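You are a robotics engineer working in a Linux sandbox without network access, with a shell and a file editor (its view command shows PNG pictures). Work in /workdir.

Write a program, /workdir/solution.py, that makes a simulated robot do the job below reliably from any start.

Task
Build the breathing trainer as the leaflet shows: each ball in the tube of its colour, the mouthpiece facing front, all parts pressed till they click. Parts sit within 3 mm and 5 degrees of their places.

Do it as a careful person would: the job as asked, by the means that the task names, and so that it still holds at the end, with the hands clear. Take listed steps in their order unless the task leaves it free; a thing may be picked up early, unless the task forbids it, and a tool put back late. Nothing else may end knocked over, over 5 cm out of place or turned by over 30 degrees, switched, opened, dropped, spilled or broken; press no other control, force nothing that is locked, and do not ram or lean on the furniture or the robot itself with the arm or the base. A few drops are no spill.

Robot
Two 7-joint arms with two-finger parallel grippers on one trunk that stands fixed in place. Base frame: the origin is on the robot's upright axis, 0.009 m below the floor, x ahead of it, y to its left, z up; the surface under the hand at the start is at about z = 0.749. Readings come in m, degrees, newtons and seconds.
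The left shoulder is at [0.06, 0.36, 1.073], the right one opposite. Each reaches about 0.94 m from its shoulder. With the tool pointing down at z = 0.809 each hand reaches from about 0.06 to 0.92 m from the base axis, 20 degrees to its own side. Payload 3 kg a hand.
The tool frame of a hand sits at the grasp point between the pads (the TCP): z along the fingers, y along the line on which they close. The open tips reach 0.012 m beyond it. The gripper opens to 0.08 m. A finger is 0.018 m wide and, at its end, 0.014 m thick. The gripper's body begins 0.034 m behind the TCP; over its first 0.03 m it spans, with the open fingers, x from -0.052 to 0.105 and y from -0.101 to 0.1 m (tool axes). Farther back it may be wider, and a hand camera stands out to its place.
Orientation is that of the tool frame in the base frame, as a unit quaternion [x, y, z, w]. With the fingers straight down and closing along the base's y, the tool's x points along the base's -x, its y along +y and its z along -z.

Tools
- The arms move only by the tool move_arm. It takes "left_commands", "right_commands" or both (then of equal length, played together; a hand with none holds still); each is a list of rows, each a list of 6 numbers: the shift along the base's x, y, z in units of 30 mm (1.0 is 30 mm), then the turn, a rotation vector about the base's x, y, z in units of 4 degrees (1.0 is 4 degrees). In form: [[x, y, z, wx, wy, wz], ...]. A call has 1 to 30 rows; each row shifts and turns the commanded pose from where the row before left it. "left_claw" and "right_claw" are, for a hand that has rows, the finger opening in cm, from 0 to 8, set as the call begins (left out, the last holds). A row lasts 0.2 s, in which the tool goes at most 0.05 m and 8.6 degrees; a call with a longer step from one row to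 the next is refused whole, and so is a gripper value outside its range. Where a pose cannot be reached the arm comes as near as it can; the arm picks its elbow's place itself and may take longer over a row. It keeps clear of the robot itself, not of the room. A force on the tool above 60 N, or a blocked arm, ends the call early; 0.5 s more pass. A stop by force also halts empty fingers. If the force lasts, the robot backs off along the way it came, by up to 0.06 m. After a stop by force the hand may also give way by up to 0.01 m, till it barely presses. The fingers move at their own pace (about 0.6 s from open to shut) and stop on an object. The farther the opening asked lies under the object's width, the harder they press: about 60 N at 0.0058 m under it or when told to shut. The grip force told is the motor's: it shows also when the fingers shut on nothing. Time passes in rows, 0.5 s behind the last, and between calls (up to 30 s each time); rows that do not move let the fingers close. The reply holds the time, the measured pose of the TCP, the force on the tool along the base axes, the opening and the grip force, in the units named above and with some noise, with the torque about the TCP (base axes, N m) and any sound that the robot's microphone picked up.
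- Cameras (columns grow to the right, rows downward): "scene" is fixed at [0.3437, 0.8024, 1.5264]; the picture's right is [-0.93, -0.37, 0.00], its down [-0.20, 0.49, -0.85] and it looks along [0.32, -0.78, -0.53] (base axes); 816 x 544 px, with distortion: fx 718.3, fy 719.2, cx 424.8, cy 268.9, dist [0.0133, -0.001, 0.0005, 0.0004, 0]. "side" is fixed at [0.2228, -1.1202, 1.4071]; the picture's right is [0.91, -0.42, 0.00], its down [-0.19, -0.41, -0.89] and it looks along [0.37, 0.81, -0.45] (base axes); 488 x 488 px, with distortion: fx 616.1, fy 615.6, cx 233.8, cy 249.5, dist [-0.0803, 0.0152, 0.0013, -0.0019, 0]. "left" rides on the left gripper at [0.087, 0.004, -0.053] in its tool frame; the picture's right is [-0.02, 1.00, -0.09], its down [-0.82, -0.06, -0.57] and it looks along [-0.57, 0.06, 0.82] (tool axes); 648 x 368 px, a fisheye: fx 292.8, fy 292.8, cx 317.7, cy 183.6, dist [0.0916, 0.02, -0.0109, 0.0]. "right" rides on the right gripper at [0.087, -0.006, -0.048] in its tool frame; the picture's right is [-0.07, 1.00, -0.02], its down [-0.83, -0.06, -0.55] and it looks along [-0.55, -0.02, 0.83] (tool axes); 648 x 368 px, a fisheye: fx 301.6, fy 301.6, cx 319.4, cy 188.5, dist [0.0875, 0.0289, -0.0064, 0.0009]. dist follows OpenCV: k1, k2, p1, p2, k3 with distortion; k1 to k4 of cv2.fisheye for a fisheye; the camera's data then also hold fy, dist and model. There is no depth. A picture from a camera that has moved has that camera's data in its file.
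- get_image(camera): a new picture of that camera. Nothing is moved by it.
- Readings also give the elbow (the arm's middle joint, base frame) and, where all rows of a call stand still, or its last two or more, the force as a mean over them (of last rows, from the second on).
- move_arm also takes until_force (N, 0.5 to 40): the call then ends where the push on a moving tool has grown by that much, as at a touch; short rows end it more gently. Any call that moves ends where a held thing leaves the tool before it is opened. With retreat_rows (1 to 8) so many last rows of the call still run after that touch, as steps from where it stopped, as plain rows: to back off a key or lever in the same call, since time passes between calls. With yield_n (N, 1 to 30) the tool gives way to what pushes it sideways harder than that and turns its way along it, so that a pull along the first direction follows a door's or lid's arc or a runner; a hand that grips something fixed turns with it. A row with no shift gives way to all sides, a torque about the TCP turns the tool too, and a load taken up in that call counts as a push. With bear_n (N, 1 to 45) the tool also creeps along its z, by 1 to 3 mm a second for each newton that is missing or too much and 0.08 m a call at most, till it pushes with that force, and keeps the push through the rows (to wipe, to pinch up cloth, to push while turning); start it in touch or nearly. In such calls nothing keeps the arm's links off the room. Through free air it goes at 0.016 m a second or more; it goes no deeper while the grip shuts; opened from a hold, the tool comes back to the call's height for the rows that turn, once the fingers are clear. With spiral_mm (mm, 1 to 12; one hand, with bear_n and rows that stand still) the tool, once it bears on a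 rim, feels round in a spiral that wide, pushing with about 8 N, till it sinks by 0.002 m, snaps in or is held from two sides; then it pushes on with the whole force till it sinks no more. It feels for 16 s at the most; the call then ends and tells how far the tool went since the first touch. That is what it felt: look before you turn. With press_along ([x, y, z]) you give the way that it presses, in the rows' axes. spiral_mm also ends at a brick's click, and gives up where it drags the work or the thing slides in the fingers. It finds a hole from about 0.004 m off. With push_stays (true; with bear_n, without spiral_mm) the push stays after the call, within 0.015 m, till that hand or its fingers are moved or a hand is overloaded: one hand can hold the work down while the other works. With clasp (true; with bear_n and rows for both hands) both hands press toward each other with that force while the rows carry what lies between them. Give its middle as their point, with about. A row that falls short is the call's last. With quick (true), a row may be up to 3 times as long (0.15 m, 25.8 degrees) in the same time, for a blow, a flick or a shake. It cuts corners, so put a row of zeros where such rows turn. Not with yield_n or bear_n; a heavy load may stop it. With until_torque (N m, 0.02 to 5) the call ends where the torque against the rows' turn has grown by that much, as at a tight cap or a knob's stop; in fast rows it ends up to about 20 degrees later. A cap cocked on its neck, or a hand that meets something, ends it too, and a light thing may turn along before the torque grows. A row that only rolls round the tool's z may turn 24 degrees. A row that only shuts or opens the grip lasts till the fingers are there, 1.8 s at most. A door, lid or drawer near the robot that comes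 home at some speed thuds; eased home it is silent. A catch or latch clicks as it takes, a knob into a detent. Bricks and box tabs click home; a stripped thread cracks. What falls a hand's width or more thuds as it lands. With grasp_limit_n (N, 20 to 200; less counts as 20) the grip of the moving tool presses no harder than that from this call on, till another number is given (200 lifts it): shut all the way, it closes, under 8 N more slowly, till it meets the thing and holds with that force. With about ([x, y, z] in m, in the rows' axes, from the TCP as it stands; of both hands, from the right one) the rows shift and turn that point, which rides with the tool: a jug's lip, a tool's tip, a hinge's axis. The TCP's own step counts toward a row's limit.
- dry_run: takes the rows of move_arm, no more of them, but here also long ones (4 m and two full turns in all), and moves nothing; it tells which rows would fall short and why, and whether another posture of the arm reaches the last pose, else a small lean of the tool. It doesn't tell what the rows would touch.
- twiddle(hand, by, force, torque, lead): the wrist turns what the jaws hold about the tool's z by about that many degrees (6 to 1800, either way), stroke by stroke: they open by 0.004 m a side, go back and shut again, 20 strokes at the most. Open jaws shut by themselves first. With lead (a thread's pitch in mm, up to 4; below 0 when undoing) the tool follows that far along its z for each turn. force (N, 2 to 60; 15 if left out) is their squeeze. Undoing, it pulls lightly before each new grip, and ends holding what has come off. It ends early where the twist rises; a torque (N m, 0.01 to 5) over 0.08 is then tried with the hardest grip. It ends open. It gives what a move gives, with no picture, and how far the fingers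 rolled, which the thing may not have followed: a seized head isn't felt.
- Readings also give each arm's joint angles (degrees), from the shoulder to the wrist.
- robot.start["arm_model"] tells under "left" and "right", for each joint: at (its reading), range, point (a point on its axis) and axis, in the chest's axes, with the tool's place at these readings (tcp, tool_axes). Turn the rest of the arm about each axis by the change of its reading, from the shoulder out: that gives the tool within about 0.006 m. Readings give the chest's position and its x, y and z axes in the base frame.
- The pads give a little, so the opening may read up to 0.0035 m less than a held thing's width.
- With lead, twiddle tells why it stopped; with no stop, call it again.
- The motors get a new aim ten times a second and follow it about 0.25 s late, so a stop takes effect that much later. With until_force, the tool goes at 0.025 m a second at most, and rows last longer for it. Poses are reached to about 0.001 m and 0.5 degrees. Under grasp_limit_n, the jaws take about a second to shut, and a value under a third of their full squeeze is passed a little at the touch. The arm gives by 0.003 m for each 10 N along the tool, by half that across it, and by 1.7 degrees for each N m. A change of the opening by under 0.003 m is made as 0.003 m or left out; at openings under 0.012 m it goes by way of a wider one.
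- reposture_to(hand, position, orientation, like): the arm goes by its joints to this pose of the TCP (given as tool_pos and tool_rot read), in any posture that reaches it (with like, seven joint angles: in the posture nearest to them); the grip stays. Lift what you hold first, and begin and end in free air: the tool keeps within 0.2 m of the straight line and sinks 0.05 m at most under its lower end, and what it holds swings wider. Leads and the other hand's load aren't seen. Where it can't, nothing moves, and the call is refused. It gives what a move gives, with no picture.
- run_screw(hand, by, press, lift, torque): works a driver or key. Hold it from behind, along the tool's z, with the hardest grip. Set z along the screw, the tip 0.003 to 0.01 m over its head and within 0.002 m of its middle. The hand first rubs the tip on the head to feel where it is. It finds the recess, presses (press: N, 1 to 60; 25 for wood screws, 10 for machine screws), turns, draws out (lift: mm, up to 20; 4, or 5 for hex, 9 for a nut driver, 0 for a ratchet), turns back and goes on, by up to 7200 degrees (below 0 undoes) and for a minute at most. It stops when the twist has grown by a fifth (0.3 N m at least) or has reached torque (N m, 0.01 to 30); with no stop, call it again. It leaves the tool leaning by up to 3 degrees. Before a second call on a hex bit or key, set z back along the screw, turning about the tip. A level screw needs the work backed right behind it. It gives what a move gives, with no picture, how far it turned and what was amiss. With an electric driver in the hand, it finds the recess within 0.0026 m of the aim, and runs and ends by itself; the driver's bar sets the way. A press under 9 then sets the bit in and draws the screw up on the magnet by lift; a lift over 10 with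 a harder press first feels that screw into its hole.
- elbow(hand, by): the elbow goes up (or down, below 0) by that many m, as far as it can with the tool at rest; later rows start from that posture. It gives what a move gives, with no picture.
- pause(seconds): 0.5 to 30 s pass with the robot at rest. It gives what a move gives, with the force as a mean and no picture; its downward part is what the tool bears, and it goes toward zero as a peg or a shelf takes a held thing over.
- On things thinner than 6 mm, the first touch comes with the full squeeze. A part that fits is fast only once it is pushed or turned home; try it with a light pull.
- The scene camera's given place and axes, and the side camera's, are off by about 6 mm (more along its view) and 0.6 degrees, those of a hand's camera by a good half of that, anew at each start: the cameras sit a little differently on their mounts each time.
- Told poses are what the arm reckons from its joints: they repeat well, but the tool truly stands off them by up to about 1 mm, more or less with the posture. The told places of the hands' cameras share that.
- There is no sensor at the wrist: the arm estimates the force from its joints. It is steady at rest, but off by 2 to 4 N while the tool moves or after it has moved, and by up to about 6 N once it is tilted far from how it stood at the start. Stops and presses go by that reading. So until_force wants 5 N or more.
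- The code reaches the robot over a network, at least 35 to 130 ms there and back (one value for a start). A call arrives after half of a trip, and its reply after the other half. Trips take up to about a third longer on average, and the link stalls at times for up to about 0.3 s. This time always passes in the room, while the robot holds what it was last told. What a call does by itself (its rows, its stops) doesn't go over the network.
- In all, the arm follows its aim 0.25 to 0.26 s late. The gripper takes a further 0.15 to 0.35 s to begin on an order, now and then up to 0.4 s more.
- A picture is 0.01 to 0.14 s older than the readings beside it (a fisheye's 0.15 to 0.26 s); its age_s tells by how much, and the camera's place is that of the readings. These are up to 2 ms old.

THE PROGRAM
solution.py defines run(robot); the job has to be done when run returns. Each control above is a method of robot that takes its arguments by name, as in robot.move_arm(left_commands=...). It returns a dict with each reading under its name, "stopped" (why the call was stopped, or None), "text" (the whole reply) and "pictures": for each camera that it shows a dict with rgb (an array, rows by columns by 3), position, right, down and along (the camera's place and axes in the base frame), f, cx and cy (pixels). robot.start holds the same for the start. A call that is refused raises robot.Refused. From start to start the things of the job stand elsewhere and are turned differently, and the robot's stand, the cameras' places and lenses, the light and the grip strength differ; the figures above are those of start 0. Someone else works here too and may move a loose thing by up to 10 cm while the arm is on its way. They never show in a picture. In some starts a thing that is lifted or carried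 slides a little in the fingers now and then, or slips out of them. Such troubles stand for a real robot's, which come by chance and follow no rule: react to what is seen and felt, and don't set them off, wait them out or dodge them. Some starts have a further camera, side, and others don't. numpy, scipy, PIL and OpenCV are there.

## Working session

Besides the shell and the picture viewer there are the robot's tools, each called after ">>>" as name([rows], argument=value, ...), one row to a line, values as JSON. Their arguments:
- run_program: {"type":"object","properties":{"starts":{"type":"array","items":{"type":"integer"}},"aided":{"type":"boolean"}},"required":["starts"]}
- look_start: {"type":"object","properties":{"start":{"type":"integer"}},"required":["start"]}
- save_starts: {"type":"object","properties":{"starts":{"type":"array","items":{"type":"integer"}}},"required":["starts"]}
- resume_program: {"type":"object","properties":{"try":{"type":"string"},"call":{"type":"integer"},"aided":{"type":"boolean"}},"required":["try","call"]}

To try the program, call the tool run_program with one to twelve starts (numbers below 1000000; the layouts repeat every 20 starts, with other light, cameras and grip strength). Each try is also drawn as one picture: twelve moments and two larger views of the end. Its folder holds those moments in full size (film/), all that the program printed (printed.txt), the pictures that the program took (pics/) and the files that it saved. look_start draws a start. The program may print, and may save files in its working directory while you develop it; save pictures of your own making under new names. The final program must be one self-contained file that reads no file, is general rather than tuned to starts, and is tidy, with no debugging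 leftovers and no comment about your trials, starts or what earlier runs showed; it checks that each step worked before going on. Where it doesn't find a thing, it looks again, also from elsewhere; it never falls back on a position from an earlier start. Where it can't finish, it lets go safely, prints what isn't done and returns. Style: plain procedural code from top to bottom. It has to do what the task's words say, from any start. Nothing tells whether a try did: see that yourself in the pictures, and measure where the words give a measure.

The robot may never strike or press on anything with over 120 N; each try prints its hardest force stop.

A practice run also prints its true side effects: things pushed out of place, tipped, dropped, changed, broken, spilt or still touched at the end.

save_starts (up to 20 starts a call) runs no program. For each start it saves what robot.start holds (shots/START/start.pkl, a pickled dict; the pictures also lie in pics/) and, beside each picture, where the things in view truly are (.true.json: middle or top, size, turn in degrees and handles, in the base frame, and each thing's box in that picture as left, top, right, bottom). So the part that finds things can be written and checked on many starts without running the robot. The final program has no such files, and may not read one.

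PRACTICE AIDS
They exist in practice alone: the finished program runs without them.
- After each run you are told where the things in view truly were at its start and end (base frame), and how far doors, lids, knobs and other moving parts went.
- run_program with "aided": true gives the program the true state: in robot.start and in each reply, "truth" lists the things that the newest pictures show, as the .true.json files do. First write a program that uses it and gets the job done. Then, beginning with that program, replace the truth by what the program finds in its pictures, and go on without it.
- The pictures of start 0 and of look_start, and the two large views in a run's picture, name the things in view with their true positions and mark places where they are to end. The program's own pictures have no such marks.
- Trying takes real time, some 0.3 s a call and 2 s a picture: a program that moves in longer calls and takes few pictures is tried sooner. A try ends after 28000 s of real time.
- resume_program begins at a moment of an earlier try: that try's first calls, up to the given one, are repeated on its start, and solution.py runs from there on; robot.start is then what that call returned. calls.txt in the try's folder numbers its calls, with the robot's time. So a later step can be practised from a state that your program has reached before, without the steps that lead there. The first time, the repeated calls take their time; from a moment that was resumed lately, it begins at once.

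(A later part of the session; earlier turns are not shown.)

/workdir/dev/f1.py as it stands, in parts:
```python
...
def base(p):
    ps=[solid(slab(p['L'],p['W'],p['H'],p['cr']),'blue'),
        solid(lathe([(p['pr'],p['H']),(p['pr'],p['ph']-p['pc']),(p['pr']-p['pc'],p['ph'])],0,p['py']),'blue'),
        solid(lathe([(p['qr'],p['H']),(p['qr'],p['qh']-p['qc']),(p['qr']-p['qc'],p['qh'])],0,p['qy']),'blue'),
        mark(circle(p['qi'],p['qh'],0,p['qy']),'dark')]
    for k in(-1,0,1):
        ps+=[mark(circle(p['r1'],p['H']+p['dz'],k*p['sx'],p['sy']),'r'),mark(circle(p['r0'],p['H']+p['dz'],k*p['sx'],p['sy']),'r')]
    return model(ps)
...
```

>>> run_program(starts=[105,108,130,131,132,133,134,135,136,137,138,139])

```text
start 105: the program ran to its end; ended at 1385 s after 887 calls; force stops 0; side effects: none; picture: runs/060_start105/film.png
truly, at the start (base frame, m): trainer base middle [0.765, 0.047, 0.794], turned -86.0 degrees; red ball middle [0.794, -0.173, 0.756], turned -3.0 degrees; yellow ball middle [0.806, -0.215, 0.756], turned -153.0 degrees; green ball middle [0.782, -0.13, 0.756], turned 98.0 degrees; red banded tube middle [0.644, -0.126, 0.751], turned -73.0 degrees; yellow banded tube middle [0.769, 0.193, 0.751], turned 33.0 degrees; green banded tube middle [0.586, 0.051, 0.751], turned 116.0 degrees; trainer top middle [0.579, 0.238, 0.746], turned 30.0 degrees; breath filter middle [0.871, 0.059, 0.761], turned 51.0 degrees; mouthpiece middle [0.657, -0.24, 0.762], turned 5.0 degrees; white dust cap middle [0.515, 0.322, 0.745], turned -116.0 degrees; burn gel box middle [0.709, -0.43, 0.752], turned -100.0 degrees; ball holder middle [0.794, -0.173, 0.743], turned -74.0 degrees; blue eye cup middle [0.523, 0.439, 0.757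], turned -43.0 degrees; grooved post middle [0.726, 0.448, 0.826], turned -93.0 degrees
truly, at the end (base frame, m): trainer base middle [0.69, -0.049, 0.794], turned -91.0 degrees; red ball middle [0.705, -0.007, 0.757], turned -17.0 degrees; yellow ball middle [0.704, -0.049, 0.757], turned -155.0 degrees; green ball middle [0.704, -0.092, 0.757], turned 162.0 degrees; red banded tube middle [0.705, -0.006, 0.799], turned 79.0 degrees; yellow banded tube middle [0.704, -0.049, 0.799], turned -20.0 degrees; green banded tube middle [0.703, -0.091, 0.799], turned 99.0 degrees; trainer top middle [0.714, -0.049, 0.852], turned -91.0 degrees; breath filter middle [0.654, -0.048, 0.784], turned 60.0 degrees; mouthpiece middle [0.646, -0.048, 0.82], turned -90.0 degrees; grooved post middle [0.73, 0.519, 0.826], turned -93.0 degrees; top sign middle [0.494, 0.659, 0.761], turned -33.0 degrees; white eye cup middle [0.575, 0.512, 0.757], turned -91.0 degrees; grooved post middle [0.726, 0.448, 0.826], turned -93.0 degrees; blue eye cup middle [0.523, 0.439, 0.757], turned -43.0 degrees; blue dust cap middle [0.627, 0.457, 0.745], turned -79.0 degrees
truly, parts that move: brown carton front bottom flap turns from 90 (shut) to 0 (open) degrees: 0 at the start, 0 to 0 on the way, 0 at the end; brown carton left bottom flap turns from 90 (shut) to 0 (open) degrees: 0 at the start, 0 to 0 on the way, 0 at the end; brown carton back bottom flap turns from 90 (shut) to 0 (open) degrees: 0 at the start, 0 to 0 on the way, 0 at the end; brown carton right bottom flap turns from 90 (shut) to 0 (open) degrees: -0 at the start, -0 to -0 on the way, -0 at the end
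The breathing trainer is built.

start 108: the program ran to its end; ended at 1428 s after 858 calls; force stops 0; side effects: none; picture: runs/060_start108/film.png
truly, at the start (base frame, m): trainer base middle [0.673, -0.286, 0.787], turned 89.0 degrees; red ball middle [0.761, -0.41, 0.752], turned -109.0 degrees; yellow ball middle [0.792, -0.316, 0.754], turned -118.0 degrees; green ball middle [0.775, -0.37, 0.752], turned -109.0 degrees; red banded tube middle [0.666, -0.185, 0.782], turned -101.0 degrees; yellow banded tube middle [0.562, -0.198, 0.746], turned -102.0 degrees; green banded tube middle [0.864, 0.024, 0.782], turned -116.0 degrees; trainer top middle [0.8, -0.142, 0.741], turned 24.0 degrees; breath filter middle [0.558, -0.378, 0.755], turned 165.0 degrees; mouthpiece middle [0.642, -0.573, 0.745], turned -87.0 degrees; white dust cap middle [0.637, 0.113, 0.741], turned -104.0 degrees; blue dust cap middle [0.744, 0.105, 0.741], turned -83.0 degrees; blue eye cup middle [0.739, 0.207, 0.754], turned -122.0 degrees; grooved post middle [0.874, 0.211, 0.819], turned -141.0 degrees; white eye cup middle [0.812, 0.284, 0.754], turned -100.0 degrees
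truly, at the end (base frame, m): trainer base middle [0.685, -0.046, 0.787], turned -104.0 degrees; red ball middle [0.708, -0.011, 0.752], turned 174.0 degrees; yellow ball middle [0.698, -0.05, 0.752], turned -136.0 degrees; green ball middle [0.688, -0.089, 0.752], turned -32.0 degrees; red banded tube middle [0.708, -0.01, 0.792], turned -54.0 degrees; yellow banded tube middle [0.698, -0.049, 0.792], turned -3.0 degrees; green banded tube middle [0.688, -0.089, 0.792], turned -41.0 degrees; trainer top middle [0.707, -0.052, 0.842], turned -104.0 degrees; breath filter middle [0.652, -0.038, 0.778], turned -58.0 degrees; mouthpiece middle [0.644, -0.036, 0.812], turned -106.0 degrees; cold pack box middle [0.635, -0.676, 0.75], turned -159.0 degrees; burn gel box middle [0.515, -0.731, 0.749], turned -64.0 degrees; eye pad box middle [0.787, 0.647, 0.763], turned -93.0 degrees; eye pad box middle [0.793, 0.563, 0.763], turned -109.0 degrees; foil blanket box middle [0.748, -0.715, 0.746], turned -142.0 degrees; top sign middle [0.748, 0.461, 0.755], turned -97.0 degrees
truly, parts that move: brown carton left bottom flap turns from 90 (shut) to 0 (open) degrees: 0 at the start, 0 to 0 on the way, 0 at the end; brown carton left wall turns from 90 (shut) to 0 (open) degrees: 2 at the start, 2 to 2 on the way, 2 at the end
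The breathing trainer is built.

start 130: the program ran to its end; ended at 1768 s after 1056 calls; force stops 0; side effects: none; picture: runs/060_start130/film.png
truly, at the start (base frame, m): trainer base middle [0.775, -0.081, 0.797], turned 162.0 degrees; red ball middle [0.78, -0.304, 0.759], turned -60.0 degrees; yellow ball middle [0.771, -0.236, 0.762], turned 36.0 degrees; green ball middle [0.787, -0.351, 0.759], turned 175.0 degrees; red banded tube middle [0.679, 0.058, 0.792], turned -77.0 degrees; yellow banded tube middle [0.867, 0.09, 0.755], turned 35.0 degrees; green banded tube middle [0.771, 0.128, 0.792], turned -83.0 degrees; trainer top middle [0.639, -0.091, 0.749], turned -94.0 degrees; breath filter middle [0.598, -0.26, 0.764], turned 100.0 degrees; mouthpiece middle [0.66, -0.323, 0.753], turned -126.0 degrees; white dust cap middle [0.647, 0.259, 0.749], turned -112.0 degrees; blue eye cup middle [0.664, 0.346, 0.762], turned -72.0 degrees; blue dust cap middle [0.748, 0.252, 0.749], turned -77.0 degrees; grooved post middle [0.865, 0.323, 0.834], turned -102.0 degrees; white eye cup middle [0.784, 0.393, 0.762], turned -46.0 degrees; ball holder middle [0.78, -0.304, 0.746], turned -82.0 degrees
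truly, at the end (base frame, m): trainer base middle [0.701, -0.049, 0.797], turned -85.0 degrees; red ball middle [0.711, -0.005, 0.761], turned -36.0 degrees; yellow ball middle [0.716, -0.047, 0.761], turned 84.0 degrees; green ball middle [0.719, -0.09, 0.761], turned 39.0 degrees; red banded tube middle [0.712, -0.005, 0.802], turned -81.0 degrees; yellow banded tube middle [0.715, -0.048, 0.802], turned 122.0 degrees; green banded tube middle [0.719, -0.09, 0.802], turned 123.0 degrees; trainer top middle [0.725, -0.047, 0.856], turned -85.0 degrees; breath filter middle [0.666, -0.052, 0.788], turned 145.0 degrees; mouthpiece middle [0.658, -0.053, 0.823], turned -85.0 degrees; burn gel box middle [0.582, -0.579, 0.755], turned -137.0 degrees; cold pack box middle [0.696, -0.585, 0.76], turned -95.0 degrees; brown carton left bottom flap middle [0.608, -0.702, 0.749], turned to 0.0 degrees (shut 90.0, open 0.0); top sign middle [0.71, 0.53, 0.763], turned -57.0 degrees; brown carton front bottom flap middle [0.582, -0.726, 0.742], turned to 0.0 degrees (shut 90.0, open 0.0); brown carton left wall middle [0.672, -0.758, 0.749], turned to 2.0 degrees (shut 90.0, open 0.0)
truly, parts that move: brown carton left bottom flap turns from 90 (shut) to 0 (open) degrees: 0 at the start, 0 to 0 on the way, 0 at the end; brown carton front bottom flap turns from 90 (shut) to 0 (open) degrees: 0 at the start, 0 to 0 on the way, 0 at the end; brown carton left wall turns from 90 (shut) to 0 (open) degrees: 2 at the start, 2 to 2 on the way, 2 at the end
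Setback: stopped in row 5 (left hand): the held thing left the tool.
Setback: stopped in row 9 (left hand): the held thing left the tool.
Setback: the fingers met something on their way to the top.
The breathing trainer is built.

start 131: the program ran to its end; ended at 1695 s after 1065 calls; force stops 0; side effects: none; picture: runs/060_start131/film.png
truly, at the start (base frame, m): trainer base middle [0.763, -0.127, 0.798], turned -42.0 degrees; red ball middle [0.755, -0.393, 0.76], turned -126.0 degrees; yellow ball middle [0.615, -0.295, 0.751], turned 111.0 degrees; green ball middle [0.757, -0.348, 0.76], turned -116.0 degrees; red banded tube middle [0.852, 0.195, 0.793], turned -90.0 degrees; yellow banded tube middle [0.817, 0.081, 0.755], turned -19.0 degrees; green banded tube middle [0.634, 0.046, 0.755], turned 111.0 degrees; trainer top middle [0.606, -0.147, 0.749], turned 138.0 degrees; breath filter middle [0.586, -0.294, 0.764], turned 147.0 degrees; mouthpiece middle [0.655, -0.25, 0.766], turned -146.0 degrees; white dust cap middle [0.563, 0.276, 0.748], turned -89.0 degrees; ball holder middle [0.757, -0.348, 0.746], turned -92.0 degrees; blue dust cap middle [0.716, 0.289, 0.748], turned -63.0 degrees; burn gel box middle [0.614, -0.553, 0.757], turned -79.0 degrees; blue eye cup middle [0.624, 0.409, 0.759], turned -69.0 degrees; grooved post middle [0.783, 0.375, 0.83], turned -55.0 degrees
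truly, at the end (base frame, m): trainer base middle [0.683, 0.001, 0.798], turned -90.0 degrees; red ball middle [0.697, 0.045, 0.761], turned -136.0 degrees; yellow ball middle [0.696, 0.002, 0.761], turned -109.0 degrees; green ball middle [0.696, -0.042, 0.761], turned -76.0 degrees; red banded tube middle [0.697, 0.044, 0.803], turned -150.0 degrees; yellow banded tube middle [0.697, 0.001, 0.803], turned -2.0 degrees; green banded tube middle [0.697, -0.042, 0.803], turned 32.0 degrees; trainer top middle [0.707, 0.001, 0.856], turned -90.0 degrees; breath filter middle [0.647, 0.001, 0.788], turned -177.0 degrees; mouthpiece middle [0.639, 0.001, 0.824], turned -90.0 degrees; top sign middle [0.614, 0.588, 0.763], turned -85.0 degrees; burn gel box middle [0.614, -0.553, 0.757], turned -79.0 degrees; eye pad box middle [0.621, 0.723, 0.771], turned -95.0 degrees; brown carton left bottom flap middle [0.62, -0.754, 0.749], turned to 0.0 degrees (shut 90.0, open 0.0); eye pad box middle [0.594, 0.803, 0.771], turned -79.0 degrees; blue eye cup middle [0.624, 0.409, 0.759], turned -69.0 degrees
truly, parts that move: brown carton left bottom flap turns from 90 (shut) to 0 (open) degrees: 0 at the start, 0 to 0 on the way, 0 at the end; brown carton front bottom flap turns from 90 (shut) to 0 (open) degrees: 0 at the start, 0 to 0 on the way, 0 at the end; brown carton left wall turns from 90 (shut) to 0 (open) degrees: 2 at the start, 2 to 2 on the way, 2 at the end
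Setback: stopped in row 4 (right hand): the held thing left the tool.
Setback: stopped in row 20 (right hand): the held thing left the tool.
Setback: the yellow ball is no longer where it was.
Setback: the yellow ball is no longer where it was.
Setback: the yellow ball is no longer where it was.
The breathing trainer is built.

start 132: the program ran to its end; ended at 1320 s after 834 calls; force stops 0; side effects: none; picture: runs/060_start132/film.png
truly, at the start (base frame, m): trainer base middle [0.854, 0.12, 0.795], turned 8.0 degrees; red ball middle [0.783, -0.326, 0.764], turned 22.0 degrees; yellow ball middle [0.818, -0.226, 0.761], turned -102.0 degrees; green ball middle [0.808, -0.272, 0.761], turned -102.0 degrees; red banded tube middle [0.721, 0.149, 0.755], turned 71.0 degrees; yellow banded tube middle [0.821, -0.106, 0.79], turned -65.0 degrees; green banded tube middle [0.695, -0.144, 0.755], turned -155.0 degrees; trainer top middle [0.603, 0.132, 0.75], turned 50.0 degrees; breath filter middle [0.692, -0.238, 0.764], turned 38.0 degrees; mouthpiece middle [0.631, -0.339, 0.765], turned -71.0 degrees; white dust cap middle [0.583, 0.25, 0.749], turned -80.0 degrees; blue eye cup middle [0.571, 0.344, 0.761], turned -78.0 degrees; blue dust cap middle [0.681, 0.273, 0.749], turned -128.0 degrees; grooved post middle [0.759, 0.35, 0.829], turned -111.0 degrees; white eye cup middle [0.651, 0.383, 0.761], turned -56.0 degrees; grooved post middle [0.784, 0.415, 0.829], turned -111.0 degrees
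truly, at the end (base frame, m): trainer base middle [0.668, -0.005, 0.795], turned -89.0 degrees; red ball middle [0.68, 0.036, 0.761], turned 170.0 degrees; yellow ball middle [0.68, -0.006, 0.761], turned 156.0 degrees; green ball middle [0.681, -0.044, 0.761], turned -133.0 degrees; red banded tube middle [0.68, 0.035, 0.8], turned 1.0 degrees; yellow banded tube middle [0.681, -0.005, 0.8], turned 85.0 degrees; green banded tube middle [0.681, -0.044, 0.8], turned -79.0 degrees; trainer top middle [0.69, -0.004, 0.849], turned -89.0 degrees; breath filter middle [0.634, -0.005, 0.786], turned 89.0 degrees; mouthpiece middle [0.626, -0.005, 0.819], turned -90.0 degrees; top sign middle [0.593, 0.549, 0.766], turned -60.0 degrees; burn gel box middle [0.588, -0.577, 0.759], turned -69.0 degrees; cold pack box middle [0.753, -0.545, 0.759], turned -133.0 degrees; brown carton left bottom flap middle [0.698, -0.739, 0.75], turned to 0.0 degrees (shut 90.0, open 0.0); grooved post middle [0.784, 0.415, 0.829], turned -111.0 degrees; brown carton front bottom flap middle [0.676, -0.767, 0.743], turned to 0.0 degrees (shut 90.0, open 0.0)
truly, parts that move: brown carton left bottom flap turns from 90 (shut) to 0 (open) degrees: 0 at the start, 0 to 0 on the way, 0 at the end; brown carton front bottom flap turns from 90 (shut) to 0 (open) degrees: 0 at the start, 0 to 0 on the way, 0 at the end
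Setback: the red tube is no longer where it was.
The breathing trainer is built.

start 133: the program ran to its end; ended at 1276 s after 811 calls; force stops 0; side effects: none; picture: runs/060_start133/film.png
truly, at the start (base frame, m): trainer base middle [0.726, 0.086, 0.801], turned -72.0 degrees; red ball middle [0.782, -0.09, 0.761], turned 19.0 degrees; yellow ball middle [0.81, -0.177, 0.761], turned -93.0 degrees; green ball middle [0.796, -0.133, 0.761], turned -44.0 degrees; red banded tube middle [0.812, 0.371, 0.757], turned 94.0 degrees; yellow banded tube middle [0.732, 0.326, 0.796], turned -66.0 degrees; green banded tube middle [0.833, 0.197, 0.757], turned 116.0 degrees; trainer top middle [0.639, -0.039, 0.751], turned 117.0 degrees; breath filter middle [0.712, -0.222, 0.766], turned -53.0 degrees; mouthpiece middle [0.883, -0.029, 0.768], turned -88.0 degrees; ball holder middle [0.796, -0.133, 0.748], turned -72.0 degrees; burn gel box middle [0.727, -0.339, 0.758], turned -109.0 degrees; top sign middle [0.533, 0.761, 0.764], turned -77.0 degrees; cold pack box middle [0.86, -0.33, 0.799], turned -10.0 degrees; white dust cap middle [0.531, 0.503, 0.749], turned -49.0 degrees; white eye cup middle [0.605, 0.665, 0.761], turned -115.0 degrees
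truly, at the end (base frame, m): trainer base middle [0.692, 0.152, 0.801], turned -73.0 degrees; red ball middle [0.692, 0.198, 0.763], turned 76.0 degrees; yellow ball middle [0.707, 0.156, 0.763], turned -57.0 degrees; green ball middle [0.719, 0.114, 0.763], turned -7.0 degrees; red banded tube middle [0.693, 0.198, 0.806], turned 88.0 degrees; yellow banded tube middle [0.706, 0.156, 0.806], turned -179.0 degrees; green banded tube middle [0.719, 0.114, 0.806], turned 57.0 degrees; trainer top middle [0.716, 0.159, 0.861], turned -73.0 degrees; breath filter middle [0.657, 0.141, 0.791], turned 74.0 degrees; mouthpiece middle [0.649, 0.138, 0.828], turned -74.0 degrees; grooved post middle [0.73, 0.575, 0.833], turned -137.0 degrees; blue eye cup middle [0.589, 0.564, 0.761], turned -33.0 degrees; white eye cup middle [0.605, 0.665, 0.761], turned -115.0 degrees; grooved post middle [0.783, 0.624, 0.833], turned -137.0 degrees; white dust cap middle [0.531, 0.503, 0.749], turned -49.0 degrees; top sign middle [0.533, 0.761, 0.764], turned -77.0 degrees
truly, parts that move: brown carton right bottom flap turns from 90 (shut) to 0 (open) degrees: -0 at the start, -0 to -0 on the way, -0 at the end; brown carton back bottom flap turns from 90 (shut) to 0 (open) degrees: 0 at the start, 0 to 0 on the way, 0 at the end; brown carton back wall turns from 90 (shut) to 0 (open) degrees: 178 at the start, 178 to 178 on the way, 178 at the end; brown carton front bottom flap turns from 90 (shut) to 0 (open) degrees: 0 at the start, 0 to 0 on the way, 0 at the end; brown carton left bottom flap turns from 90 (shut) to 0 (open) degrees: 0 at the start, 0 to 0 on the way, 0 at the end
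The breathing trainer is built.

start 134: the program ran to its end; ended at 1551 s after 1001 calls; force stops 0; side effects: none; picture: runs/060_start134/film.png
truly, at the start (base frame, m): trainer base middle [0.773, -0.114, 0.796], turned 78.0 degrees; red ball middle [0.673, -0.499, 0.745], turned 112.0 degrees; yellow ball middle [0.772, -0.28, 0.754], turned 125.0 degrees; green ball middle [0.751, -0.321, 0.754], turned -133.0 degrees; red banded tube middle [0.826, 0.172, 0.791], turned -93.0 degrees; yellow banded tube middle [0.789, 0.042, 0.75], turned -145.0 degrees; green banded tube middle [0.765, 0.145, 0.791], turned -102.0 degrees; trainer top middle [0.62, 0.029, 0.744], turned 142.0 degrees; breath filter middle [0.623, -0.127, 0.76], turned -85.0 degrees; mouthpiece middle [0.6, -0.291, 0.748], turned 143.0 degrees; blue dust cap middle [0.695, 0.285, 0.742], turned -123.0 degrees; white dust cap middle [0.62, 0.352, 0.742], turned -85.0 degrees; grooved post middle [0.836, 0.342, 0.826], turned -150.0 degrees; blue eye cup middle [0.665, 0.438, 0.754], turned -56.0 degrees; burn gel box middle [0.562, -0.532, 0.751], turned -101.0 degrees; ball holder middle [0.751, -0.321, 0.74], turned -117.0 degrees
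truly, at the end (base frame, m): trainer base middle [0.681, 0.022, 0.796], turned -93.0 degrees; red ball middle [0.698, 0.068, 0.756], turned 118.0 degrees; yellow ball middle [0.696, 0.022, 0.756], turned -92.0 degrees; green ball middle [0.694, -0.024, 0.756], turned 124.0 degrees; red banded tube middle [0.698, 0.067, 0.801], turned 13.0 degrees; yellow banded tube middle [0.696, 0.021, 0.801], turned -12.0 degrees; green banded tube middle [0.694, -0.025, 0.801], turned 134.0 degrees; trainer top middle [0.707, 0.021, 0.859], turned -93.0 degrees; breath filter middle [0.642, 0.024, 0.786], turned 153.0 degrees; mouthpiece middle [0.633, 0.024, 0.824], turned -94.0 degrees; burn gel box middle [0.562, -0.532, 0.751], turned -101.0 degrees; cold pack box middle [0.703, -0.578, 0.76], turned -87.0 degrees; top sign middle [0.724, 0.551, 0.759], turned -68.0 degrees; brown carton left bottom flap middle [0.609, -0.762, 0.742], turned to 0.0 degrees (shut 90.0, open 0.0); blue eye cup middle [0.665, 0.438, 0.754], turned -56.0 degrees; eye pad box middle [0.72, 0.741, 0.767], turned -101.0 degrees
truly, parts that move: brown carton left bottom flap turns from 90 (shut) to 0 (open) degrees: 0 at the start, 0 to 0 on the way, 0 at the end; brown carton front bottom flap turns from 90 (shut) to 0 (open) degrees: 0 at the start, 0 to 0 on the way, 0 at the end; brown carton left wall turns from 90 (shut) to 0 (open) degrees: 2 at the start, 2 to 2 on the way, 2 at the end
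The breathing trainer is built.

start 135: the program ran to its end; ended at 1296 s after 820 calls; force stops 0; side effects: none; picture: runs/060_start135/film.png
truly, at the start (base frame, m): trainer base middle [0.831, -0.033, 0.795], turned 99.0 degrees; red ball middle [0.78, -0.196, 0.757], turned 110.0 degrees; yellow ball middle [0.747, -0.144, 0.76], turned 46.0 degrees; green ball middle [0.801, -0.236, 0.757], turned 137.0 degrees; red banded tube middle [0.811, 0.15, 0.751], turned 74.0 degrees; yellow banded tube middle [0.602, 0.1, 0.751], turned 80.0 degrees; green banded tube middle [0.737, 0.124, 0.79], turned -118.0 degrees; trainer top middle [0.7, 0.231, 0.745], turned 99.0 degrees; breath filter middle [0.651, -0.149, 0.761], turned -166.0 degrees; mouthpiece middle [0.648, -0.291, 0.763], turned -50.0 degrees; white dust cap middle [0.567, 0.308, 0.744], turned -69.0 degrees; ball holder middle [0.78, -0.196, 0.742], turned -63.0 degrees; blue dust cap middle [0.61, 0.391, 0.744], turned -87.0 degrees; burn gel box middle [0.642, -0.47, 0.751], turned -112.0 degrees; grooved post middle [0.741, 0.415, 0.829], turned -51.0 degrees; grooved post middle [0.788, 0.358, 0.829], turned -51.0 degrees
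truly, at the end (base frame, m): trainer base middle [0.687, -0.015, 0.795], turned -90.0 degrees; red ball middle [0.701, 0.029, 0.757], turned 120.0 degrees; yellow ball middle [0.702, -0.015, 0.757], turned -62.0 degrees; green ball middle [0.701, -0.059, 0.757], turned -64.0 degrees; red banded tube middle [0.701, 0.03, 0.801], turned -89.0 degrees; yellow banded tube middle [0.701, -0.015, 0.801], turned -17.0 degrees; green banded tube middle [0.702, -0.059, 0.801], turned -125.0 degrees; trainer top middle [0.712, -0.015, 0.856], turned -90.0 degrees; breath filter middle [0.65, -0.015, 0.786], turned 164.0 degrees; mouthpiece middle [0.641, -0.015, 0.823], turned -89.0 degrees; top sign middle [0.575, 0.712, 0.761], turned -55.0 degrees; blue eye cup middle [0.577, 0.467, 0.755], turned -65.0 degrees; white eye cup middle [0.657, 0.496, 0.755], turned -126.0 degrees; burn gel box middle [0.642, -0.47, 0.751], turned -112.0 degrees; eye pad box middle [0.57, 0.784, 0.767], turned -91.0 degrees; grooved post middle [0.741, 0.415, 0.829], turned -51.0 degrees
truly, parts that move: brown carton left bottom flap turns from 90 (shut) to 0 (open) degrees: 0 at the start, 0 to 0 on the way, 0 at the end; brown carton front bottom flap turns from 90 (shut) to 0 (open) degrees: 0 at the start, 0 to 0 on the way, 0 at the end; brown carton left wall turns from 90 (shut) to 0 (open) degrees: 2 at the start, 2 to 2 on the way, 2 at the end
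The breathing trainer is built.

start 136: the program ran to its end; ended at 1365 s after 857 calls; force stops 0; side effects: none; picture: runs/060_start136/film.png
truly, at the start (base frame, m): trainer base middle [0.654, -0.092, 0.804], turned 170.0 degrees; red ball middle [0.852, -0.266, 0.754], turned -4.0 degrees; yellow ball middle [0.746, -0.188, 0.754], turned 91.0 degrees; green ball middle [0.708, -0.305, 0.764], turned -100.0 degrees; red banded tube middle [0.615, 0.103, 0.798], turned -65.0 degrees; yellow banded tube middle [0.812, 0.021, 0.758], turned -96.0 degrees; green banded tube middle [0.755, 0.21, 0.798], turned -77.0 degrees; trainer top middle [0.919, 0.171, 0.752], turned -103.0 degrees; breath filter middle [0.557, -0.257, 0.768], turned -111.0 degrees; mouthpiece middle [0.67, -0.279, 0.756], turned 13.0 degrees; white dust cap middle [0.667, 0.301, 0.75], turned -67.0 degrees; burn gel box middle [0.546, -0.48, 0.758], turned -100.0 degrees; ball holder middle [0.708, -0.305, 0.749], turned -103.0 degrees; blue eye cup middle [0.731, 0.375, 0.761], turned -97.0 degrees; blue dust cap middle [0.784, 0.293, 0.75], turned -96.0 degrees
truly, at the end (base frame, m): trainer base middle [0.687, -0.029, 0.804], turned -89.0 degrees; red ball middle [0.7, 0.016, 0.764], turned 76.0 degrees; yellow ball middle [0.701, -0.029, 0.764], turned 171.0 degrees; green ball middle [0.702, -0.074, 0.764], turned -149.0 degrees; red banded tube middle [0.701, 0.017, 0.809], turned -144.0 degrees; yellow banded tube middle [0.701, -0.028, 0.809], turned 174.0 degrees; green banded tube middle [0.702, -0.074, 0.809], turned 115.0 degrees; trainer top middle [0.712, -0.028, 0.865], turned -90.0 degrees; breath filter middle [0.649, -0.029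, 0.794], turned -81.0 degrees; mouthpiece middle [0.64, -0.029, 0.832], turned -89.0 degrees; cold pack box middle [0.625, -0.582, 0.761], turned -119.0 degrees; burn gel box middle [0.546, -0.48, 0.758], turned -100.0 degrees; brown carton left wall middle [0.522, -0.718, 0.751], turned to 2.0 degrees (shut 90.0, open 0.0); brown carton left top flap middle [0.607, -0.721, 0.751], turned to 0.0 degrees (shut 90.0, open 0.0); foil blanket box middle [0.732, -0.621, 0.769], turned -108.0 degrees; brown carton left bottom flap middle [0.438, -0.716, 0.751], turned to 0.0 degrees (shut 90.0, open 0.0)
truly, parts that move: brown carton left wall turns from 90 (shut) to 0 (open) degrees: 2 at the start, 2 to 2 on the way, 2 at the end; brown carton left top flap turns from 90 (shut) to 0 (open) degrees: 0 at the start, 0 to 0 on the way, 0 at the end; brown carton left bottom flap turns from 90 (shut) to 0 (open) degrees: 0 at the start, 0 to 0 on the way, 0 at the end
The breathing trainer is built.

start 137: the program ran to its end; ended at 1364 s after 843 calls; force stops 0; side effects: none; picture: runs/060_start137/film.png
truly, at the start (base frame, m): trainer base middle [0.713, -0.136, 0.792], turned -112.0 degrees; red ball middle [0.764, -0.377, 0.753], turned 13.0 degrees; yellow ball middle [0.694, -0.314, 0.753], turned -132.0 degrees; green ball middle [0.703, -0.339, 0.756], turned -9.0 degrees; red banded tube middle [0.805, 0.026, 0.787], turned -136.0 degrees; yellow banded tube middle [0.764, 0.1, 0.787], turned -108.0 degrees; green banded tube middle [0.709, 0.016, 0.748], turned -37.0 degrees; trainer top middle [0.509, -0.386, 0.742], turned -80.0 degrees; breath filter middle [0.617, -0.4, 0.758], turned -173.0 degrees; mouthpiece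 middle [0.57, 0.038, 0.759], turned -121.0 degrees; white dust cap middle [0.589, 0.261, 0.742], turned -64.0 degrees; blue dust cap middle [0.663, 0.247, 0.742], turned -46.0 degrees; grooved post middle [0.819, 0.23, 0.825], turned -63.0 degrees; grooved post middle [0.786, 0.296, 0.825], turned -63.0 degrees; blue eye cup middle [0.688, 0.349, 0.755], turned -72.0 degrees; ball holder middle [0.729, -0.346, 0.739], turned -42.0 degrees
truly, at the end (base frame, m): trainer base middle [0.644, -0.105, 0.792], turned -91.0 degrees; red ball middle [0.66, -0.061, 0.754], turned -122.0 degrees; yellow ball middle [0.659, -0.104, 0.754], turned 167.0 degrees; green ball middle [0.658, -0.148, 0.754], turned -162.0 degrees; red banded tube middle [0.659, -0.06, 0.797], turned 143.0 degrees; yellow banded tube middle [0.659, -0.105, 0.797], turned 93.0 degrees; green banded tube middle [0.658, -0.149, 0.797], turned -80.0 degrees; trainer top middle [0.669, -0.105, 0.853], turned -90.0 degrees; breath filter middle [0.607, -0.104, 0.782], turned -114.0 degrees; mouthpiece middle [0.598, -0.104, 0.819], turned -90.0 degrees; burn gel box middle [0.534, -0.629, 0.748], turned -130.0 degrees; cold pack box middle [0.645, -0.615, 0.75], turned -100.0 degrees; white eye cup middle [0.658, 0.423, 0.755], turned -138.0 degrees; foil blanket box middle [0.756, -0.624, 0.748], turned -137.0 degrees; brown carton left bottom flap middle [0.542, -0.8, 0.741], turned to 0.0 degrees (shut 90.0, open 0.0); brown carton left wall middle [0.624, -0.823, 0.741], turned to 2.0 degrees (shut 90.0, open 0.0)
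truly, parts that move: brown carton left bottom flap turns from 90 (shut) to 0 (open) degrees: 0 at the start, 0 to 0 on the way, 0 at the end; brown carton left wall turns from 90 (shut) to 0 (open) degrees: 2 at the start, 2 to 2 on the way, 2 at the end
The breathing trainer is built.

start 138: the program ran to its end; ended at 1982 s after 1131 calls; force stops 0; side effects: none; picture: runs/060_start138/film.png
truly, at the start (base frame, m): trainer base middle [0.628, 0.032, 0.786], turned 86.0 degrees; red ball middle [0.874, -0.332, 0.741], turned 4.0 degrees; yellow ball middle [0.777, -0.173, 0.751], turned 178.0 degrees; green ball middle [0.799, -0.199, 0.753], turned 99.0 degrees; red banded tube middle [0.705, 0.24, 0.781], turned -97.0 degrees; yellow banded tube middle [0.803, 0.016, 0.745], turned 2.0 degrees; green banded tube middle [0.741, 0.111, 0.781], turned -126.0 degrees; trainer top middle [0.795, 0.153, 0.739], turned 150.0 degrees; breath filter middle [0.658, -0.17, 0.754], turned 149.0 degrees; mouthpiece middle [0.713, -0.37, 0.743], turned -78.0 degrees; burn gel box middle [0.644, -0.508, 0.745], turned -104.0 degrees; ball holder middle [0.798, -0.208, 0.737], turned -59.0 degrees; grooved post middle [0.818, 0.343, 0.824], turned -88.0 degrees; white dust cap middle [0.564, 0.371, 0.738], turned -67.0 degrees; blue dust cap middle [0.692, 0.326, 0.738], turned -64.0 degrees; cold pack box middle [0.748, -0.525, 0.748], turned -89.0 degrees
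truly, at the end (base frame, m): trainer base middle [0.688, 0.152, 0.786], turned -90.0 degrees; red ball middle [0.702, 0.194, 0.75], turned 17.0 degrees; yellow ball middle [0.702, 0.153, 0.75], turned -154.0 degrees; green ball middle [0.702, 0.111, 0.75], turned 121.0 degrees; red banded tube middle [0.702, 0.194, 0.791], turned -167.0 degrees; yellow banded tube middle [0.702, 0.152, 0.791], turned -12.0 degrees; green banded tube middle [0.702, 0.111, 0.791], turned -167.0 degrees; trainer top middle [0.712, 0.152, 0.843], turned -90.0 degrees; breath filter middle [0.653, 0.152, 0.777], turned 149.0 degrees; mouthpiece middle [0.645, 0.152, 0.812], turned -90.0 degrees; top sign middle [0.588, 0.595, 0.753], turned -98.0 degrees; white eye cup middle [0.649, 0.519, 0.75], turned -31.0 degrees; burn gel box middle [0.644, -0.508, 0.745], turned -104.0 degrees; eye pad box middle [0.6, 0.784, 0.759], turned -92.0 degrees; blue eye cup middle [0.647, 0.419, 0.75], turned -78.0 degrees; cold pack box middle [0.748, -0.525, 0.748], turned -89.0 degrees
truly, parts that move: brown carton left bottom flap turns from 90 (shut) to 0 (open) degrees: 0 at the start, 0 to 0 on the way, 0 at the end; brown carton front bottom flap turns from 90 (shut) to 0 (open) degrees: 0 at the start, 0 to 0 on the way, 0 at the end; brown carton left wall turns from 90 (shut) to 0 (open) degrees: 2 at the start, 2 to 2 on the way, 2 at the end
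Setback: stopped in row 23 (right hand): the held thing left the tool.
Setback: stopped in row 4 (left hand): the held thing left the tool.
Setback: stopped in row 13 (left hand): the held thing left the tool.
The breathing trainer is built.

start 139: the program ran to its end; ended at 1387 s after 856 calls; force stops 0; side effects: none; picture: runs/060_start139/film.png
truly, at the start (base frame, m): trainer base middle [0.788, -0.05, 0.794], turned -39.0 degrees; red ball middle [0.752, -0.236, 0.756], turned -116.0 degrees; yellow ball middle [0.749, -0.278, 0.756], turned -148.0 degrees; green ball middle [0.755, -0.194, 0.756], turned -149.0 degrees; red banded tube middle [0.554, 0.108, 0.789], turned -75.0 degrees; yellow banded tube middle [0.793, 0.102, 0.789], turned -58.0 degrees; green banded tube middle [0.673, 0.112, 0.75], turned -40.0 degrees; trainer top middle [0.6, -0.099, 0.744], turned 176.0 degrees; breath filter middle [0.602, -0.018, 0.76], turned 179.0 degrees; mouthpiece middle [0.663, -0.28, 0.748], turned -37.0 degrees; ball holder middle [0.752, -0.236, 0.741], turned -94.0 degrees; white dust cap middle [0.526, 0.301, 0.743], turned -131.0 degrees; blue dust cap middle [0.605, 0.293, 0.743], turned -54.0 degrees; grooved post middle [0.739, 0.413, 0.828], turned -135.0 degrees; burn gel box middle [0.634, -0.522, 0.752], turned -103.0 degrees; blue eye cup middle [0.525, 0.462, 0.755], turned -116.0 degrees
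truly, at the end (base frame, m): trainer base middle [0.702, -0.044, 0.794], turned -91.0 degrees; red ball middle [0.717, -0.001, 0.756], turned -77.0 degrees; yellow ball middle [0.716, -0.045, 0.756], turned -160.0 degrees; green ball middle [0.715, -0.089, 0.756], turned 131.0 degrees; red banded tube middle [0.717, -0.001, 0.799], turned -105.0 degrees; yellow banded tube middle [0.716, -0.045, 0.799], turned -19.0 degrees; green banded tube middle [0.716, -0.089, 0.799], turned -91.0 degrees; trainer top middle [0.727, -0.045, 0.854], turned -91.0 degrees; breath filter middle [0.665, -0.044, 0.784], turned -133.0 degrees; mouthpiece middle [0.656, -0.044, 0.821], turned -90.0 degrees; top sign middle [0.53, 0.588, 0.757], turned -73.0 degrees; burn gel box middle [0.634, -0.522, 0.752], turned -103.0 degrees; eye pad box middle [0.536, 0.754, 0.765], turned -90.0 degrees; blue eye cup middle [0.525, 0.462, 0.755], turned -116.0 degrees; white eye cup middle [0.633, 0.458, 0.755], turned -88.0 degrees; grooved post middle [0.739, 0.413, 0.828], turned -135.0 degrees
truly, parts that move: brown carton left bottom flap turns from 90 (shut) to 0 (open) degrees: 0 at the start, 0 to 0 on the way, 0 at the end; brown carton left wall turns from 90 (shut) to 0 (open) degrees: 2 at the start, 2 to 2 on the way, 2 at the end; brown carton front bottom flap turns from 90 (shut) to 0 (open) degrees: 0 at the start, 0 to 0 on the way, 0 at the end
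The breathing trainer is built.
```

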